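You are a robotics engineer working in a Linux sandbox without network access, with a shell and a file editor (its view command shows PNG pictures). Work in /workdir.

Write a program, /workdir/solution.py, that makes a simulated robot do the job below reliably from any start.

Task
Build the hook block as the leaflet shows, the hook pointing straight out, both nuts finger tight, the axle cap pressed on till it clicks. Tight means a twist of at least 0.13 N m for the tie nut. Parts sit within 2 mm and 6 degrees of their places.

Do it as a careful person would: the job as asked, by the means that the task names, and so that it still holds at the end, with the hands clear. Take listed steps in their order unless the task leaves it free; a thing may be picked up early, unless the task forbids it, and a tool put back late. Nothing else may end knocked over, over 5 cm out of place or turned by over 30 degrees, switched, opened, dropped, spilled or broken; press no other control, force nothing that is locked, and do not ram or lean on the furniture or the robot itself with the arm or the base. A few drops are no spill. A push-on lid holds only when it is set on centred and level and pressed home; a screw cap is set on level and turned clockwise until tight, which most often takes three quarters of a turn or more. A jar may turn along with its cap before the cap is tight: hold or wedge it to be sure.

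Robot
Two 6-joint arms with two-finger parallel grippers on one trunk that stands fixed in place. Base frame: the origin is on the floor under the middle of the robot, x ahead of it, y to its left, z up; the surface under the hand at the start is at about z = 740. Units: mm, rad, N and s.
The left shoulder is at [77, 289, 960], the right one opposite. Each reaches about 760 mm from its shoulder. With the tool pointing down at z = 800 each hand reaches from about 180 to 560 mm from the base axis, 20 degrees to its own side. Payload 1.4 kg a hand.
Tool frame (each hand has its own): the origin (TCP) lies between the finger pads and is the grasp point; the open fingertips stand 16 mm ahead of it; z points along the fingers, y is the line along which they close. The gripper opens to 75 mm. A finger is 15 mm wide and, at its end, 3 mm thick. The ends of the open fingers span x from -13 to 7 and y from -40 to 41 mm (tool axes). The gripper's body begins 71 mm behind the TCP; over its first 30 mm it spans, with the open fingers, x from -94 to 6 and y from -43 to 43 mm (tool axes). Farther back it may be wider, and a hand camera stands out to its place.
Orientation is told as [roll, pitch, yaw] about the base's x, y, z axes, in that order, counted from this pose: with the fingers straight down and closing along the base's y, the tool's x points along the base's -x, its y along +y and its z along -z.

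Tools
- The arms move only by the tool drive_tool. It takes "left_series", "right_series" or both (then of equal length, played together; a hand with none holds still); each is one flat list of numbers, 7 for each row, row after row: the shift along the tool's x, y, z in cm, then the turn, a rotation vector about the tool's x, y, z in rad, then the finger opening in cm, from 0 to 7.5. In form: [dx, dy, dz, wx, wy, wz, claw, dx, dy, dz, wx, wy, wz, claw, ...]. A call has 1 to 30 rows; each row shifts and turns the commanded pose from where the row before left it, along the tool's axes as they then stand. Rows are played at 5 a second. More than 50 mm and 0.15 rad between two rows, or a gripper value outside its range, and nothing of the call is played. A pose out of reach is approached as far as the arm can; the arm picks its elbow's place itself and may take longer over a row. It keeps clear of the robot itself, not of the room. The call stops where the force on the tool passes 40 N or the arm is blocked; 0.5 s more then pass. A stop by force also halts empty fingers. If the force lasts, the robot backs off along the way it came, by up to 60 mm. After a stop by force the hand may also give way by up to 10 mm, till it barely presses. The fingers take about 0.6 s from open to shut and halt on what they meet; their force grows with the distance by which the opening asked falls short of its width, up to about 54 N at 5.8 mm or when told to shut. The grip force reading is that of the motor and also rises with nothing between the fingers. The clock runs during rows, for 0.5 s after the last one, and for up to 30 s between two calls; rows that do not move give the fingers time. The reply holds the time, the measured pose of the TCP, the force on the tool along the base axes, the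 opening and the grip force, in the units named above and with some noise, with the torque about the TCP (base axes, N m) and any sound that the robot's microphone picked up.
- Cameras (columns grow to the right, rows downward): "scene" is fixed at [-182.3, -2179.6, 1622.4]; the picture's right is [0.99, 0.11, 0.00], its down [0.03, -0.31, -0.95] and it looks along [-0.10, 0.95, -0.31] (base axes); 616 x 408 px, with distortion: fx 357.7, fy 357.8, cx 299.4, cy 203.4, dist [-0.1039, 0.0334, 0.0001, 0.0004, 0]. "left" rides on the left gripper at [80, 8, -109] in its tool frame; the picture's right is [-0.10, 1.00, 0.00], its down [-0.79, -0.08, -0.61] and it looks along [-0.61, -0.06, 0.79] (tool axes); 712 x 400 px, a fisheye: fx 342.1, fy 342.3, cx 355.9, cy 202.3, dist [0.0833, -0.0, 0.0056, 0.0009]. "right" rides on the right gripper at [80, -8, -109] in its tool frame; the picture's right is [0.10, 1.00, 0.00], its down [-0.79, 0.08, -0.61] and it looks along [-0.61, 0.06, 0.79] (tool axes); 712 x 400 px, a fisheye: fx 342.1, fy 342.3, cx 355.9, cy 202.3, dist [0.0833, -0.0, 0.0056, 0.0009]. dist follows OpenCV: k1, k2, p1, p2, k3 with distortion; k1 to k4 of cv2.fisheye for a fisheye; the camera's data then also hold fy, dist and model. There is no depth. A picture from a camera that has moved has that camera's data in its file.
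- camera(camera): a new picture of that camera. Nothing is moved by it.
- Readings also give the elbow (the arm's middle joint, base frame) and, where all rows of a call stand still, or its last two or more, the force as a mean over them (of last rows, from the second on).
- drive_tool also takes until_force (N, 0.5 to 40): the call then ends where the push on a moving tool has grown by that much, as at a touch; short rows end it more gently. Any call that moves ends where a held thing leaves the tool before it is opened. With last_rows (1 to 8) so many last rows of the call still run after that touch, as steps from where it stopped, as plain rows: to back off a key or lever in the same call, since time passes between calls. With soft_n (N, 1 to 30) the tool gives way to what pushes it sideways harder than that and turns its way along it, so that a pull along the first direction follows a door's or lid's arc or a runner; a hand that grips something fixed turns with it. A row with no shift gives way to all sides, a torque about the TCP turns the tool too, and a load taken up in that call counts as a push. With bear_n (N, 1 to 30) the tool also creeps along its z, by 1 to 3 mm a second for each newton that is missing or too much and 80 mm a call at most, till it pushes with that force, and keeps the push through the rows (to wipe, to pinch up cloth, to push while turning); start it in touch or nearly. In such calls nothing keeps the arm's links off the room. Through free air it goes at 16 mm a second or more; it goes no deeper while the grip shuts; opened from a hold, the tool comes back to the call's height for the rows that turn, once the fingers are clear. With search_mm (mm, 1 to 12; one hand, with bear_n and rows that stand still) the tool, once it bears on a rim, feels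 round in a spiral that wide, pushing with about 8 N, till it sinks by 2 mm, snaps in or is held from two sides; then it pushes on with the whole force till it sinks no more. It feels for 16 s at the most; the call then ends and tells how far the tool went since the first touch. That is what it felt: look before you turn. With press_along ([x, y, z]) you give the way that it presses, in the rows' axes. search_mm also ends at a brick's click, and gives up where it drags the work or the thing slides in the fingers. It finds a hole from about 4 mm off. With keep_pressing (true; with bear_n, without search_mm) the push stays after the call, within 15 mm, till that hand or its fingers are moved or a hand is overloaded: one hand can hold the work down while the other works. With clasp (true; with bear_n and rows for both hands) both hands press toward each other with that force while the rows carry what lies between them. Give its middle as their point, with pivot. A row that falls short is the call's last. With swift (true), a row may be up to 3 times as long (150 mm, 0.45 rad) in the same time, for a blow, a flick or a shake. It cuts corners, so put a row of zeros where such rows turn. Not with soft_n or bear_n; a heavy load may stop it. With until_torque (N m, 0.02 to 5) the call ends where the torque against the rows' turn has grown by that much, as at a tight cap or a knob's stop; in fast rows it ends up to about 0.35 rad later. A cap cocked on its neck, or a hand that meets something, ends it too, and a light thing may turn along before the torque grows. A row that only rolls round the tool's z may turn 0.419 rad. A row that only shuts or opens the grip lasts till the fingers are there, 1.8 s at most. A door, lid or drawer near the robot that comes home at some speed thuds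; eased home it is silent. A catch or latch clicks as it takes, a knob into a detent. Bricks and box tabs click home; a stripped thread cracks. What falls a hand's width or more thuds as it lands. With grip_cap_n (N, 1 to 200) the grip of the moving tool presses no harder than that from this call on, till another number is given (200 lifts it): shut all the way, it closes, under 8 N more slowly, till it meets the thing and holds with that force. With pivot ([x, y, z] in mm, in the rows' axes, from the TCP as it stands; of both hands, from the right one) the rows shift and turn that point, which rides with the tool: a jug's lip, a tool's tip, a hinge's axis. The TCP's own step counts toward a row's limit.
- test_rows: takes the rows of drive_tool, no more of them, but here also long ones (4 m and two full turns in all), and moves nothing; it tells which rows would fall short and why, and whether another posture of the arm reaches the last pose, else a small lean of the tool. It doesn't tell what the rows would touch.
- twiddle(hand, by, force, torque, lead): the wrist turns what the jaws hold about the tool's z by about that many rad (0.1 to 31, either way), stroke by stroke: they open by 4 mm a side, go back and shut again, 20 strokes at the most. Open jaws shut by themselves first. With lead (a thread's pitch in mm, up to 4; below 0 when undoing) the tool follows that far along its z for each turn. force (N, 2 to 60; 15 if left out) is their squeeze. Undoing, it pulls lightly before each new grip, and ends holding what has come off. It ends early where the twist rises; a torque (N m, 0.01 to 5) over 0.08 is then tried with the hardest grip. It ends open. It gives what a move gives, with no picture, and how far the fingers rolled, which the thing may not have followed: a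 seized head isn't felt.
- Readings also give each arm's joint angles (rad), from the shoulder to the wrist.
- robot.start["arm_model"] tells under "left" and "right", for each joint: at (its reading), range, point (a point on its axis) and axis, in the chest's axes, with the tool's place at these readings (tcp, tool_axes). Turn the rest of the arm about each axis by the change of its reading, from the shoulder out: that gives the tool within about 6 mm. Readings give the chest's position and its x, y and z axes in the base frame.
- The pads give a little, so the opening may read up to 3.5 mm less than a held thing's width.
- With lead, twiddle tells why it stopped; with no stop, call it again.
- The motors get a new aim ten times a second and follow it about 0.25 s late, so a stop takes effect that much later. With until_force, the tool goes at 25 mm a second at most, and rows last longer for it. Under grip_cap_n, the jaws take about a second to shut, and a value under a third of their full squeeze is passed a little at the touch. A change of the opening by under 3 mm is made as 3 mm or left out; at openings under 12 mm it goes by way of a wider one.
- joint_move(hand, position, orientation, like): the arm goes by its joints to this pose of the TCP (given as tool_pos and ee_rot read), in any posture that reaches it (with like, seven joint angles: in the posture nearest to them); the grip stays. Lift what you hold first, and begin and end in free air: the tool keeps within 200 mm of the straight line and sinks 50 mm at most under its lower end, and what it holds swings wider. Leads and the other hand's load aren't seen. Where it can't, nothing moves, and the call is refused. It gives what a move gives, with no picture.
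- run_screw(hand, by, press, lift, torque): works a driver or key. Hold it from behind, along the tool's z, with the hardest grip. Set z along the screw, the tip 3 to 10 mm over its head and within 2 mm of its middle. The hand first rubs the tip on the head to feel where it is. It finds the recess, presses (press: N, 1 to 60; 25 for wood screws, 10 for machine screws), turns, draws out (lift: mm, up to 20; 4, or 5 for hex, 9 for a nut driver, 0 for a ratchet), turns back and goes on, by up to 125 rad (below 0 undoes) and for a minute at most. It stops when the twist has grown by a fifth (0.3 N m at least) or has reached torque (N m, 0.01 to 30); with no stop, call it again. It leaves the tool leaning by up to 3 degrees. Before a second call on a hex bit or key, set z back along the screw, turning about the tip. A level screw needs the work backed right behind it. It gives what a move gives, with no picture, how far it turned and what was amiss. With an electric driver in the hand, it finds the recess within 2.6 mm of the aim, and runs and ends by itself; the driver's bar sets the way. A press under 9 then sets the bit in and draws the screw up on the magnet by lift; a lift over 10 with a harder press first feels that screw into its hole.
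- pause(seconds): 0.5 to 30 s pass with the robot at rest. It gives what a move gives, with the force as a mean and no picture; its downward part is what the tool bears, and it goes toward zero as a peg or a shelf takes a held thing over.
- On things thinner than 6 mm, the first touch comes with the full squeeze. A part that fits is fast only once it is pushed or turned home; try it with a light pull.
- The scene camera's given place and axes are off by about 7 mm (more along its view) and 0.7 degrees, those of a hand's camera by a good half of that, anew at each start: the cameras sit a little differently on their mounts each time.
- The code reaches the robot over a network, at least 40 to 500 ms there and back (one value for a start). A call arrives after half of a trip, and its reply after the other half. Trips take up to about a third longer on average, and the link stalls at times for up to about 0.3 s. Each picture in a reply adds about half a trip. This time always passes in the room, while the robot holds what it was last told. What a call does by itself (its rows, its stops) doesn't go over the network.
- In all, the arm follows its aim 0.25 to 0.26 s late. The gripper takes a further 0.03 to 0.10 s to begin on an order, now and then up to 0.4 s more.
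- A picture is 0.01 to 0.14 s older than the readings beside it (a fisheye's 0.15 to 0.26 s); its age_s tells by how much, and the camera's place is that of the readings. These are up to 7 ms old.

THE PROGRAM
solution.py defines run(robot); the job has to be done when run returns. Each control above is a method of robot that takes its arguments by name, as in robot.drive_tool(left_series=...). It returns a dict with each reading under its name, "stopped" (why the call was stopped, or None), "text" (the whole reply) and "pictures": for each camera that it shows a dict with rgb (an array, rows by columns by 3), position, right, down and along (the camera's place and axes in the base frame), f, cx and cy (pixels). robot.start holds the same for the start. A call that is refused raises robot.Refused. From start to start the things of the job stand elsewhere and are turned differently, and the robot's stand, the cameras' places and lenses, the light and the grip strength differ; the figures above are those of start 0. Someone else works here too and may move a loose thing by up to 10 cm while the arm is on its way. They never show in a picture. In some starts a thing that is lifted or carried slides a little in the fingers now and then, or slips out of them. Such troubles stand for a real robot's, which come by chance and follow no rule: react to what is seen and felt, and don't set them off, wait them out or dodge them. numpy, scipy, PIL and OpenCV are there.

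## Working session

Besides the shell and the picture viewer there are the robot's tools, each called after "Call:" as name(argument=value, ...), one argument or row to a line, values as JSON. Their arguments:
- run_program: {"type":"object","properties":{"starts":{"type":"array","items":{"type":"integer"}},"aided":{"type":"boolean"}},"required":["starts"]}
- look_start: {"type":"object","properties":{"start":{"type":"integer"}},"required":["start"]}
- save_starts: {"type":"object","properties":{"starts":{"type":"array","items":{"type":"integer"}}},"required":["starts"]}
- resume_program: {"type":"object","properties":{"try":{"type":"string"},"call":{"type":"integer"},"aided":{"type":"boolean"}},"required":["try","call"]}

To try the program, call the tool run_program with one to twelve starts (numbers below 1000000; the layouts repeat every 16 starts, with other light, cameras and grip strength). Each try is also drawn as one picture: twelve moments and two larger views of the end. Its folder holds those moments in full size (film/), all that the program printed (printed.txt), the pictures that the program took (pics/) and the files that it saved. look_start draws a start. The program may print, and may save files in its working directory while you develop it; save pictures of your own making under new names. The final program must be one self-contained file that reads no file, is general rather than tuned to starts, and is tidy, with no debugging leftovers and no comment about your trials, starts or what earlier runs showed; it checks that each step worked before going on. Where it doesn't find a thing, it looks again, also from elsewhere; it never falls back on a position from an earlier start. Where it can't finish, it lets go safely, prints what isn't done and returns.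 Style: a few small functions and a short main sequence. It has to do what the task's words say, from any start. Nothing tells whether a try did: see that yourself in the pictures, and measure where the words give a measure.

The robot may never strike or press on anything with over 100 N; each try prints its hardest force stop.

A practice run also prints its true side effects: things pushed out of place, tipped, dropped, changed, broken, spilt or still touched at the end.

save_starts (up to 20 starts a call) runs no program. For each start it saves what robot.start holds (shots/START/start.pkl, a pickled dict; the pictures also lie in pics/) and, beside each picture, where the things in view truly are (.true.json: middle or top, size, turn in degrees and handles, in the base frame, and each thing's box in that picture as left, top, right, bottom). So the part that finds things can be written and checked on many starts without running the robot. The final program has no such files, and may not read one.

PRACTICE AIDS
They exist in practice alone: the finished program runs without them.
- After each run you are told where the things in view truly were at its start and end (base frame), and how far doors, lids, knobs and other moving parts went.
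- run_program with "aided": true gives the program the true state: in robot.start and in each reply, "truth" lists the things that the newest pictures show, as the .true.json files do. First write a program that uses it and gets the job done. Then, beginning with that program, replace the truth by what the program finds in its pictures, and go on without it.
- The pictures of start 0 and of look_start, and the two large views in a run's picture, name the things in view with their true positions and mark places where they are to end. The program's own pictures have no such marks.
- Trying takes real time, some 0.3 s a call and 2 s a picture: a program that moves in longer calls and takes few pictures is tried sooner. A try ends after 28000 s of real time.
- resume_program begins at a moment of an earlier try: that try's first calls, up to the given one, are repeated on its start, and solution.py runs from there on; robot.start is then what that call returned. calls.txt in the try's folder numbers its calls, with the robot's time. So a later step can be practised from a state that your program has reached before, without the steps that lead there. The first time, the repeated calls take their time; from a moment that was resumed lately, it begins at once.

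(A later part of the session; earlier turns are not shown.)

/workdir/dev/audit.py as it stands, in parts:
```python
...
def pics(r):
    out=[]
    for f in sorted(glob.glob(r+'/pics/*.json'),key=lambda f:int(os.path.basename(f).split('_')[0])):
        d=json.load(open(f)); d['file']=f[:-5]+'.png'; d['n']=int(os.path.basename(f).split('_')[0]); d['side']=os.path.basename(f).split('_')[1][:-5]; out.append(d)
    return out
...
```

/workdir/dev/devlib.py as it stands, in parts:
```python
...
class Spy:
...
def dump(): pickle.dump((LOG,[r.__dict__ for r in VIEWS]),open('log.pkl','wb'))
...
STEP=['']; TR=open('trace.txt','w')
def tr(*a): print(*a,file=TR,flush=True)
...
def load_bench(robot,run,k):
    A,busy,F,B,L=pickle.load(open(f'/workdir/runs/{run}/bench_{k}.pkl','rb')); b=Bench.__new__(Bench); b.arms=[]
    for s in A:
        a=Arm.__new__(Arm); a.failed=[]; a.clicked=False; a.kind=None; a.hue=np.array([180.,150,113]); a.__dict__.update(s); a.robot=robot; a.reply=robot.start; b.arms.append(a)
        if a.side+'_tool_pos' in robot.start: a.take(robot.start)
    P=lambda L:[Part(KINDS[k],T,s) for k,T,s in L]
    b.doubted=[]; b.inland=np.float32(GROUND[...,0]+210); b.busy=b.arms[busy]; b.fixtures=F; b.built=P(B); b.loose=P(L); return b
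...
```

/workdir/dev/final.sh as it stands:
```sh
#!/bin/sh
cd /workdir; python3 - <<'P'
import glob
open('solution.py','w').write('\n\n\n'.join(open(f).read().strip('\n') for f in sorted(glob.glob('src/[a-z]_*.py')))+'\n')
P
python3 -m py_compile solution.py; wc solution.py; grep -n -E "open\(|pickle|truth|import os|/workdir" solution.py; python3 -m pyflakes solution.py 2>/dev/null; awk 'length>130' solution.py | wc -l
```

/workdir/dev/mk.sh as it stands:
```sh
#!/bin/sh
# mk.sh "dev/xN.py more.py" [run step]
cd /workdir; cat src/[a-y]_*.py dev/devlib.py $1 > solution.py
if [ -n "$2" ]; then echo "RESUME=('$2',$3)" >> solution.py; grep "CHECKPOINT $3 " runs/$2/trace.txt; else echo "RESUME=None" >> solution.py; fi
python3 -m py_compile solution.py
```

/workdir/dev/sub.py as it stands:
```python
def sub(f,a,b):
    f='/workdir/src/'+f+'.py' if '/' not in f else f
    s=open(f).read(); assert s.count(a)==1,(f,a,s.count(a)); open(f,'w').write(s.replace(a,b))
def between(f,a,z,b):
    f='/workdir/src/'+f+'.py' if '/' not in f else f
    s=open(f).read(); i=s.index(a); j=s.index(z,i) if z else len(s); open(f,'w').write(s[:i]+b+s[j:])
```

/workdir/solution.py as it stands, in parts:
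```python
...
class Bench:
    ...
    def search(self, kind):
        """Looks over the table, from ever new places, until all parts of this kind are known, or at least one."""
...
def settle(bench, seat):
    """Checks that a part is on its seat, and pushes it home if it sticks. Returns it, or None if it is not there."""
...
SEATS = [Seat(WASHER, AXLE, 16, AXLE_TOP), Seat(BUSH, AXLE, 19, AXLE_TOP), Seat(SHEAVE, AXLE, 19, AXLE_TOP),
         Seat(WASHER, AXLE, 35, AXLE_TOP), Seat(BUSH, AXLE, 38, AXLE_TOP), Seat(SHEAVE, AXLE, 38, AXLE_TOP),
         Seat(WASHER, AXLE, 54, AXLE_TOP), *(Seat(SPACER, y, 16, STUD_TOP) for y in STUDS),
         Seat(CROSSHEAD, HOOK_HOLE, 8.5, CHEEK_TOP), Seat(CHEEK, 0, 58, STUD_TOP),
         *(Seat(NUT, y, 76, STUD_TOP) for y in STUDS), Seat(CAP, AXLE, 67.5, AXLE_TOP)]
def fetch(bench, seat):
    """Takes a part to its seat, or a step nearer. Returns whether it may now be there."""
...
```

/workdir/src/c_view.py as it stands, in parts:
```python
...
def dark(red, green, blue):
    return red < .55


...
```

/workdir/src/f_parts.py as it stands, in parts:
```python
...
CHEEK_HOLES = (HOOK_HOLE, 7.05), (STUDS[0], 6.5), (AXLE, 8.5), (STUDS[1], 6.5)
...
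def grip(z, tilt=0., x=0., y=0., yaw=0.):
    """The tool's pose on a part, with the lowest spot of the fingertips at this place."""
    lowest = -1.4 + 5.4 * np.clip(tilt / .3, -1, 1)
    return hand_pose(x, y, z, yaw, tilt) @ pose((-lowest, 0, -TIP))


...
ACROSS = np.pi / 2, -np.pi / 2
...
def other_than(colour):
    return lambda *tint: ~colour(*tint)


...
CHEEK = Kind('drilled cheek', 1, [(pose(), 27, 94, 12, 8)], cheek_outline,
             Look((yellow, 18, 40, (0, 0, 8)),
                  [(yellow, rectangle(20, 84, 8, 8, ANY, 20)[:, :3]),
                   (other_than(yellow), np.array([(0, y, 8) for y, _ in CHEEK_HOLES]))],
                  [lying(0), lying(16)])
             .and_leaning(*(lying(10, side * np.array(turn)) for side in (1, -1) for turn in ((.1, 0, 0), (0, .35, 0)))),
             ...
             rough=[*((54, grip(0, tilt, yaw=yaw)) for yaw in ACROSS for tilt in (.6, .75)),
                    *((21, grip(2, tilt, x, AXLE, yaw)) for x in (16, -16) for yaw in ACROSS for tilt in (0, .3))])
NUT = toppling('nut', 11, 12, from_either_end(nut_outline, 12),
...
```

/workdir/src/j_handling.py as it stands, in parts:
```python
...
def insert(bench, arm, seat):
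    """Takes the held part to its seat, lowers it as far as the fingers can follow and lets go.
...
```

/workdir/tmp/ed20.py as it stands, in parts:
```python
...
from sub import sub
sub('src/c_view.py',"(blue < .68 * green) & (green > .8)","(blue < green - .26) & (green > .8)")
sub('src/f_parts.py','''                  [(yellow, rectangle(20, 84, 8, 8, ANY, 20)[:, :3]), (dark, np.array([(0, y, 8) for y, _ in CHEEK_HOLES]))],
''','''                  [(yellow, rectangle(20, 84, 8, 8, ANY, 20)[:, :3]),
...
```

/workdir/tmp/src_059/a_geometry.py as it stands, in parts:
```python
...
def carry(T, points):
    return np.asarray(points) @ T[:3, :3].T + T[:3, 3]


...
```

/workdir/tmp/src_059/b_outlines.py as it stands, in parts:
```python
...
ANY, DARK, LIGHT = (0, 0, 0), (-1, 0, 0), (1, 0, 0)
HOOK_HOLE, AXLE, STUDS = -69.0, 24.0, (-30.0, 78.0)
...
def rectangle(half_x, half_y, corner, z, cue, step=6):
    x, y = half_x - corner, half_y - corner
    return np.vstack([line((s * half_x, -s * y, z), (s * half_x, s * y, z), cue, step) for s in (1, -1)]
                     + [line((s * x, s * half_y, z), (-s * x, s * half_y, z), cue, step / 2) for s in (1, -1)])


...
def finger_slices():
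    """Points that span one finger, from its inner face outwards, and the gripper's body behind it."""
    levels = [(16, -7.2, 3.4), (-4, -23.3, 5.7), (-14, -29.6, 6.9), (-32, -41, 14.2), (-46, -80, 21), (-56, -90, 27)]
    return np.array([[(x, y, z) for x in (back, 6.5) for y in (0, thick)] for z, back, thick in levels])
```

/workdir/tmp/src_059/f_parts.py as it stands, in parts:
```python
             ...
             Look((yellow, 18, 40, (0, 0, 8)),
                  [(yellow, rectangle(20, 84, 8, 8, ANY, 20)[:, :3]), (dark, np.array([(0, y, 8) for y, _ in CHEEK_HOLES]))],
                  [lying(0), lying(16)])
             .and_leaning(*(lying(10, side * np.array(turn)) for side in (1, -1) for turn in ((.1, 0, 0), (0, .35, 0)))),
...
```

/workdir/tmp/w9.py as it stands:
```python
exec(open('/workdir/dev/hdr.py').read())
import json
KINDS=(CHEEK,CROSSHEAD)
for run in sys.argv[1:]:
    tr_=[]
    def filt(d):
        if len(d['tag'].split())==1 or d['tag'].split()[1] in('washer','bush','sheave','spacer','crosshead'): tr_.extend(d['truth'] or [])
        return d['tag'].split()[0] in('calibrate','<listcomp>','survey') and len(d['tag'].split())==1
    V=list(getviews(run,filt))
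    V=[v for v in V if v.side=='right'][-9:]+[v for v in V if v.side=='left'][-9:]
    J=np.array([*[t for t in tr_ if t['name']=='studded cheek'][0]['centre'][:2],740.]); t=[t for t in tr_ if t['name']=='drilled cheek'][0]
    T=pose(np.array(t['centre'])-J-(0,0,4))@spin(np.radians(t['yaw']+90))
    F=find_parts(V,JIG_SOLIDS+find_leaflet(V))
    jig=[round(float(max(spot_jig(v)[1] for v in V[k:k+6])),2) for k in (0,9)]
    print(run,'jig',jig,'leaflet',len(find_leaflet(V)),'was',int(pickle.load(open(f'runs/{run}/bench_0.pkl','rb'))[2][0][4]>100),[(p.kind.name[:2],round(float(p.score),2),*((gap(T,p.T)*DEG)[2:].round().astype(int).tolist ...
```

```bash
cd /workdir && python3 - <<'E'
import sys; sys.path.insert(0,'/workdir/dev')
from sub import sub
sub('src/f_parts.py','''                  [(yellow, rectangle(20, 84, 8, 8, ANY, 20)[:, :3]),
                   (other_than(yellow), np.array([(0, y, 8) for y, _ in CHEEK_HOLES]))],
''','''                  [(yellow, rectangle(20, 84, 8, 8, ANY, 20)[:, :3]), (dark, np.array([(0, y, 8) for y, _ in CHEEK_HOLES]))],
''')
sub('src/c_view.py',"    return red < .55\n","    return red + green + blue < 1.9\n")
E
(python3 tmp/w9.py 065_start{1059,1047,1050,1014,1044} 058_start{271,264,270} > tmp/o1 2>&1 & python3 tmp/w9.py 065_start{1038,1017,1022,278,279} 058_start{260,261} >tmp/o2 2>&1; wait); cat tmp/o1 tmp/o2 | sed 's/jig.*was 1//' | cut -c1-260
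```

```text
065_start1059  [('cr', 0.65, 'at', -126, -451, 2), ('dr', 0.64, 0, 0, 1, 0), ('dr', 0.49, 'at', -3, 1, 15)]
065_start1047  [('dr', 0.78, 0, 0, 0, 0), ('cr', 0.66, 'at', -78, -317, 1), ('dr', 0.52, 'at', -2, 1, 15)]
065_start1050  [('dr', 0.78, 0, 0, -1, 0), ('dr', 0.5, 'at', -2, 1, 15), ('cr', 0.49, 'at', -50, -323, 8), ('dr', 0.35, 'at', -2, 49, 16)]
065_start1014  [('dr', 0.79, 0, 0, 0, 0), ('cr', 0.64, 'at', 150, -61, 2), ('dr', 0.53, 'at', -2, 1, 15), ('dr', 0.45, 'at', 113, -258, 16)]
065_start1044  [('dr', 0.79, 0, -1, 0, 0), ('cr', 0.54, 'at', -140, -170, 18), ('dr', 0.53, 'at', -2, 1, 15)]
058_start271  [('dr', 0.7, 0, 0, -1, 0), ('dr', 0.49, 'at', -2, 1, 15), ('cr', 0.42, 'at', -38, -382, 3), ('dr', 0.4, 'at', 65, -293, 16)]
058_start264  [('dr', 0.75, 0, -1, 0, 0), ('cr', 0.63, 'at', -130, -166, 2), ('dr', 0.51, 'at', -2, 1, 15)]
058_start270  [('dr', 0.77, 0, 0, 0, 0), ('cr', 0.66, 'at', -20, -191, 2), ('dr', 0.52, 'at', -1, 1, 15), ('dr', 0.37, 'at', 130, -183, 16)]
065_start1038  [('dr', 0.72, 0, 0, 0, 0), ('cr', 0.57, 'at', -19, -191, 1), ('dr', 0.52, 'at', -2, 0, 15), ('dr', 0.34, 'at', 130, -183, 16)]
065_start1017  [('dr', 0.75, 0, -1, 0, 0), ('dr', 0.48, 'at', -2, 1, 15), ('cr', 0.34, 'at', -118, -382, 2)]
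065_start1022  [('dr', 0.76, 0, 0, 0, 0), ('cr', 0.61, 'at', -20, -191, 1), ('dr', 0.52, 'at', -2, 1, 15)]
065_start278  [('dr', 0.76, 0, 0, 0, 0), ('cr', 0.64, 'at', 149, -61, 2), ('dr', 0.56, 'at', -1, 0, 15), ('dr', 0.44, 'at', 114, -257, 16)]
065_start279  [('dr', 0.75, 0, 0, 0, 0), ('cr', 0.63, 'at', -77, -317, 1), ('dr', 0.52, 'at', -2, 1, 15), ('dr', 0.42, 'at', 124, -282, 16)]
058_start260  [('dr', 0.72, 0, -1, 0, 0), ('cr', 0.55, 'at', -140, -170, 18), ('dr', 0.51, 'at', -2, 1, 15), ('dr', 0.39, 'at', 88, -280, 16)]
058_start261  [('dr', 0.8, 1, 0, 0, 0), ('cr', 0.62, 'at', 88, -108, 1), ('dr', 0.5, 'at', -2, 2, 15), ('dr', 0.46, 'at', 117, -260, 16)]
```

```bash
cd /workdir && python3 - <<'E'
import sys; sys.path.insert(0,'/workdir/dev')
from sub import sub
sub('src/c_view.py',"    return red + green + blue < 1.9\n","    return (red < .55) | (red + green + blue < 1.9)\n")
E
(python3 tmp/w9.py 065_start{1059,1050,1014} > tmp/o1 2>&1 & python3 tmp/w9.py 065_start{1038,1017,278} >tmp/o2 2>&1; wait); cat tmp/o1 tmp/o2 | sed 's/jig.*was 1//' | cut -c1-260; sh dev/final.sh
python3 - <<'E'
import sys; sys.path.insert(0,'dev')
import audit
P=[d for d in audit.pics('runs/059_start278') if d['n']>0]
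C=[l.split()[:2] for l in open('runs/059_start278/calls.txt') if 'camera' in l]
print(len(P),len(C)); print([(d['n'],c[0]) for d,c in zip(P,C) if 484<=d['n']<=567])
E
grep "CHECKPOINT 10" runs/065_start278/trace.txt
```

```text
065_start1059  [('cr', 0.66, 'at', -126, -451, 2), ('dr', 0.64, 0, 0, 1, 0), ('dr', 0.49, 'at', -3, 1, 15)]
065_start1050  [('dr', 0.78, 0, 0, -1, 0), ('cr', 0.51, 'at', -50, -323, 8), ('dr', 0.5, 'at', -2, 1, 15), ('dr', 0.35, 'at', -2, 49, 16)]
065_start1014  [('dr', 0.79, 0, 0, 0, 0), ('cr', 0.67, 'at', 150, -61, 2), ('dr', 0.53, 'at', -2, 1, 15), ('dr', 0.45, 'at', 113, -258, 16)]
065_start1038  [('dr', 0.72, 0, 0, 0, 0), ('cr', 0.64, 'at', -19, -191, 2), ('dr', 0.52, 'at', -2, 0, 15), ('dr', 0.34, 'at', 130, -183, 16)]
065_start1017  [('dr', 0.75, 0, -1, 0, 0), ('dr', 0.48, 'at', -2, 1, 15), ('cr', 0.35, 'at', -118, -382, 2)]
065_start278  [('dr', 0.76, 0, 0, 0, 0), ('cr', 0.69, 'at', 149, -61, 2), ('dr', 0.56, 'at', -1, 0, 15), ('dr', 0.44, 'at', 114, -257, 16)]
 1752 11338 84462 solution.py
0
220 220
[(484, '436'), (495, '446'), (497, '448'), (505, '456'), (510, '461'), (513, '463'), (515, '465'), (517, '467'), (519, '469'), (521, '471'), (523, '473'), (525, '475'), (527, '477'), (529, '479'), (531, '481'), (543, '492'), (545, '494'), (547, '496'), (549, '498'), (551, '500'), (553, '502'), (556, '505'), (559, '507'), (563, '511'), (567, '515')]
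CHECKPOINT 10 call 382
```

```bash
cd /workdir && sed -n 72,90p src/b_outlines.py; python3 - <<'E'
exec(open('/workdir/dev/hdr.py').read())
S=finger_slices()
for x in 16,19,21,22,23:
  for tilt in 0,.3:
    g=grip(2,tilt,x,AXLE,ACROSS[0]); out=[]
    for side in (1,-1):
        P=np.vstack([a+(b-a)*s for a,b in zip(S,S[1:]) for s in np.linspace(0,1,30)]); P=carry(g,(P+(0,20.5,0))*(1,side,1))
        if P[:,0].mean()<x:
            for depth in 1,3,6,9,12:
                Q=P[P[:,2]<2+depth]; out.append((depth,round(float(norm(Q[:,:2]-(0,AXLE),axis=1).max()),1)))
            Q=P[P[:,2]<8]; out.append((Q.min(0)[:2]-(0,AXLE)).round(1)); out.append((Q.max(0)[:2]-(0,AXLE)).round(1))
    print(x,tilt,*out)
E
```

```text
def finger_outline(opening):
    """Both fingers as the hand's camera sees them, in the tool's frame."""
    corners = np.array([(-35.8, .55, -24), (-23.3, .55, -4), (-7.15, .55, 16), (4.3, .55, 16), (4.3, 3.4, 16),
                        (6.5, 6.9, -14.3), (6.5, 14.2, -32), (6.5, 20, -46)]) + (0, opening / 2, 0)
    return np.vstack([line(a, b, DARK, 1.5) for side in (corners[::-1], corners * (1, -1, 1))
                      for a, b in zip(side, side[1:])])


def finger_slices():
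    """Points that span one finger, from its inner face outwards, and the gripper's body behind it."""
    levels = [(16, -7.2, 3.4), (-4, -23.3, 5.7), (-14, -29.6, 6.9), (-32, -41, 14.2), (-46, -80, 21), (-56, -90, 27)]
    return np.array([[(x, y, z) for x in (back, 6.5) for y in (0, thick)] for z, back, thick in levels])


16 0 (1, 11.2) (3, 11.5) (6, 13.3) (9, 15.8) (12, 17.8) [-8.5 -7.9] [-4.5 10.2]
16 0.3 (1, 8.5) (3, 9.0) (6, 14.2) (9, 15.2) (12, 16.5) [-8.7 -4.4] [-4.5 11.7]
19 0 (1, 9.3) (3, 9.6) (6, 11.6) (9, 14.3) (12, 16.5) [-5.5 -7.9] [-1.5 10.2]
19 0.3 (1, 5.8) (3, 6.3) (6, 12.8) (9, 13.8) (12, 15.1) [-5.7 -4.4] [-1.5 11.7]
21 0 (1, 8.4) (3, 8.6) (6, 10.8) (9, 13.6) (12, 15.8) [-3.5 -7.9] [ 0.5 10.2]
21 0.3 (1, 4.1) (3, 4.7) (6, 12.1) (9, 13.1) (12, 14.4) [-3.7 -4.4] [ 0.5 11.7]
22 0 (1, 8.1) (3, 8.3) (6, 10.6) (9, 13.3) (12, 15.6) [-2.5 -7.9] [ 1.5 10.2]
22 0.3 (1, 3.5) (3, 4.1) (6, 11.9) (9, 12.9) (12, 14.2) [-2.7 -4.4] [ 1.5 11.7]
23 0 (1, 8.3) (3, 8.4) (6, 10.5) (9, 13.3) (12, 15.4) [-1.5 -7.9] [ 2.5 10.2]
23 0.3 (1, 3.8) (3, 4.2) (6, 11.9) (9, 12.9) (12, 14.2) [-1.7 -4.4] [ 2.5 11.7]
```

```bash
cd /workdir && python3 - <<'E'
import sys; sys.path.insert(0,'/workdir/dev')
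from sub import sub
sub('src/f_parts.py',"for x in (16, -16) for yaw","for x in (22, -22) for yaw")
E
cat > dev/x13.py <<'E'
def run(robot):
    robot=Spy(robot)
    try:
        b=load_bench(robot,'065_start278',10); robot.n=464; b.busy=b.arms[1]; b.loose=[p for p in b.loose if p.kind is not CHEEK]
        seat=SEATS[10]; STEP[0]=seat.kind.name; tr('STEP',10,seat.kind.name); JIG[0]=np.array([365.,-79,740])
        for _ in range(5):
            b.search(seat.kind)
            if fetch(b,seat) and settle(b,seat): print('DONE'); break
    except Exception as e: print('FAILED',repr(e)); tr(traceback.format_exc()[-600:])
    dump()
E
sh dev/mk.sh dev/x13.py
```

```text
(no output)
```

Call:
resume_program(
  try="059_start278",
  call=464,
  aided=true,
)

```text
start 278: the program ran to its end; ended at 1114 s after 69 calls; force stops 0; side effects: none; picture: runs/066_start278/film.png
truly, at the start (base frame, mm): sheave washer middle [354.0, 355.0, 741.0], turned -52.0 degrees; rope sheave middle [219.0, 190.0, 748.0], turned 85.0 degrees; sheave washer middle [445.0, 22.0, 741.0], turned -22.0 degrees; sheave bush middle [554.0, 96.0, 748.0], turned 113.0 degrees; rope sheave middle [332.0, 253.0, 748.0], turned -88.0 degrees; sheave washer middle [293.0, 100.0, 741.0], turned -78.0 degrees; spacer tube middle [308.0, 176.0, 761.0], turned -110.0 degrees; spacer tube middle [321.0, -257.0, 761.0], turned -145.0 degrees; crosshead with hook middle [488.0, -104.0, 759.0], turned 130.0 degrees; drilled cheek middle [465.0, -381.0, 760.0], turned -105.0 degrees; tie nut middle [467.0, -209.0, 746.0], turned 55.0 degrees; tie nut middle [269.0, -114.0, 746.0], turned 6.0 degrees; axle cap middle [221.0, -263.0, 746.0], turned 93.0 degrees; studded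 cheek middle [365.0, -79.0, 786.0], turned -90.0 degrees; long washer rest middle [450.0, 190.0, 748.0], turned -90.0 degrees; hook rest middle [350.0, -340.0, 748.0], turned -90.0 degrees
truly, at the end (base frame, mm): rope sheave middle [365.0, -55.0, 786.0], turned 124.0 degrees; rope sheave middle [366.0, -56.0, 767.0], turned 20.0 degrees; spacer tube middle [365.0, -1.0, 777.0], turned 156.0 degrees; spacer tube middle [365.0, -110.0, 777.0], turned -110.0 degrees; crosshead with hook middle [364.0, -189.0, 777.0], turned -90.0 degrees; drilled cheek middle [366.0, -79.0, 802.0], turned -90.0 degrees; tie nut middle [569.0, -382.0, 750.0], turned -50.0 degrees; tie nut middle [250.0, -119.0, 746.0], turned 33.0 degrees; axle cap middle [221.0, -263.0, 746.0], turned 93.0 degrees; studded cheek middle [365.0, -80.0, 786.0], turned -90.0 degrees; hook rest middle [350.0, -340.0, 748.0], turned -90.0 degrees; long washer rest middle [450.0, 190.0, 748.0], turned -90.0 degrees; cheek rest middle [465.0, -381.0, 748.0], turned -105.0 degrees; leaflet middle [688.0, -157.0, 873.0], turned -85.0 degrees
DONE
```

```bash
cd /workdir && sh dev/final.sh; r=$(ls -d runs/* | tail -1); echo $r; cut -c1-190 $r/trace.txt | head -60
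```

```text
 1752 11338 84462 solution.py
0
runs/066_start278
STEP 10 drilled cheek
  notice 6 [(-78.0, 9.0, 12.0, 0.66, 'true-est [ 2.2 -2.6 -4.5] tilt 14/13')]
 plan left 20.1 at [-78.   9.  12.] tilts 0.07 0.00 goal [-40. 260.   0.] RELAY
  locate #478 [-76.    7.1   8.6] true-est [-0.1  0.1 -1.5] tilt 14/13
  locate #480 [-76.7   6.4   8.4] true-est [ 0.5  0.8 -1.4] tilt 14/12
  jaws0 #486 tip [-100.9   25.9    6.8] load [-98.5  24.5 -14.5] F [0.1, 0.9, 5.0] w 22.3  
  took #487 0.46 off [ 0.   0.4 -1.2  0.3 -5.2 -0.1] w 21.2 true-est [-4.   2.6 17.3] tilt 6/5
  press3 #492 tip [-34.4 227.    5. ] load [-40.7 260.    3.2] F [-1.0, 0.0, -1.1] w 21.2  
  jaws41 #493 tip [-32.9 226.1   5.1] load [-39.2 259.1   3. ] F [0.2, 0.7, -0.3] w 41.0  
 plan left 5.1 at [-40. 260.   0.] tilts 0.20 0.20 goal [ 0.  0. 58.] seats
  locate #496 [-37.5 256.4   0.9] true-est [ 1.5  1.6 -0.9] tilt 0/0
  locate #498 [-37.4 256.4   0.8] true-est [ 1.4  1.6 -0.8] tilt 0/0
  press3 #504 tip [-37.1 257.9   0.7] load [-43.8 290.7   3.8] F [-3.3, 3.6, 7.0] w 74.9  
  jaws0 #505 tip [-36.7 257.9   0.6] load [-43.4 290.7   3.7] F [-2.4, 0.4, 5.0] w 53.6  
  took #506 0.83 off [-0.1 -0.2 -0.3 -1.5  0.   0.2] w 53.6 true-est [-1.9  1.7 25.7] tilt 1/0
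  watch #510 jig 0.74 [-0.3  0.5 -0.5] at [-67.9 -47.3  97.4] lean [ 0.2 -0.1] moved [0 0 0 0 0 0]   true-est [-0.1  0.3 -0.4] tilt 0/0
  watch #512 jig 0.59 [ 0.5  0.6 -0.6] at [57.8 60.6 99.7] lean [ 0.2 -0. ] moved [0 0 0 0 0 0]   true-est [1.1 1.4 1.3] tilt 0/0
  watch #514 jig 0.47 [-0.4 -0.3 -0.2] at [ -0.   -1.7 101.3] lean [-0.7 -0.2] moved [-1  0  0  0  0  0]   true-est [ 0.1 -0.2  0.7] tilt 0/1
  watch #519 jig 0.78 [0.3 0.1 0.2] at [ 0.9 -0.5 89.3] lean [0.  0.2] moved [-1  0  0  0  0  0]   true-est [0.1 0.5 0.7] tilt 0/0
  watch #524 jig 0.80 [0.1 0.  0. ] at [ 0.3 -0.1 85.6] lean [ 0.3 -0.1] moved [0 0 0 0 0 0]   true-est [-0.3  1.1  0.4] tilt 0/0
  stir0.7 #525 tip [ 0.2 -0.6 80.3] load [ 0.2  0.1 80. ] F [-1.1, 0.4, -6.5] w 53.6  
  shift[ 0  0 -4] #526 tip [ 0.6 -0.7 77.7] load [ 0.6 -0.1 77.4] F [-2.2, 2.5, -6.1] w 53.6  
  watch #527 jig 0.80 [-0.1 -0.  -0. ] at [ 0.5 -0.1 77.4] lean [-0.2 -0.1] moved [-1  0  0  0  0  0]   true-est [-0.5  1.1  0.6] tilt 0/0
  shift[  0.    0.  -19.4] #528 tip [ 0.6 -1.4 59.1] load [ 0.7 -0.7 58.8] F [0.2, -0.3, -4.4] w 53.6  
  press3 #529 tip [ 0.9 -0.4 57.4] load [ 0.9  0.3 57. ] F [0.6, -2.3, 0.2] w 53.6  
  jaws74 #530 tip [ 1.5 -1.5 56.7] load [ 1.5 -0.8 56.4] F [2.4, -4.2, -0.2] w 73.8  
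  inspect #533 0.45 [ 0.   0.1 -0.5] lean [0.7 0.4] yaw 0.0 true-est [1. 1. 0.] tilt 0/0
```

```bash
cd /workdir && sh dev/final.sh && cp solution.py tmp/final_067.py && wc -l solution.py && python3 -c "import ast;ast.parse(open('solution.py').read())"
```

```text
 1752 11338 84462 solution.py
0
1752 solution.py
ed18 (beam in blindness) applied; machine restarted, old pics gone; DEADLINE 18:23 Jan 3
058 = aided notight test of ed17/18 (solution.py DEV; clean candidate tmp/final_next.py; validated: tmp/final_055.py 11/12, tmp/final_045.py 23/24)
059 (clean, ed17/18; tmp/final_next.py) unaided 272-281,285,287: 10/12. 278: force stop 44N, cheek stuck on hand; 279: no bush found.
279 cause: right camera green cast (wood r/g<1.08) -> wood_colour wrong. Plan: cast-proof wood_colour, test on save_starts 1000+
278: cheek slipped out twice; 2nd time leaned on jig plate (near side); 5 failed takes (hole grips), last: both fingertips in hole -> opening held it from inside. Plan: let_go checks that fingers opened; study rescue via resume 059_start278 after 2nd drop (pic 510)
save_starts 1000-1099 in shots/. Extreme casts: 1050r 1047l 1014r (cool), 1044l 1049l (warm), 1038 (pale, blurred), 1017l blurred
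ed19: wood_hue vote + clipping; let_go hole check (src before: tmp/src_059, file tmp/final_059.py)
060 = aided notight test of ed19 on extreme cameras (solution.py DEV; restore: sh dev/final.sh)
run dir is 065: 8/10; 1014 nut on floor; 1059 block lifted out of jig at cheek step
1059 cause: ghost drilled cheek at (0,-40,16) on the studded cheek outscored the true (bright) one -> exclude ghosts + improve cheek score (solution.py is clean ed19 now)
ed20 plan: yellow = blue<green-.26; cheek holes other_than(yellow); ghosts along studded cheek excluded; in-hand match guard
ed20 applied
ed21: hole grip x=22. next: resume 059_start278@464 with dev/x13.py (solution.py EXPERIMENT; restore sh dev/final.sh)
```

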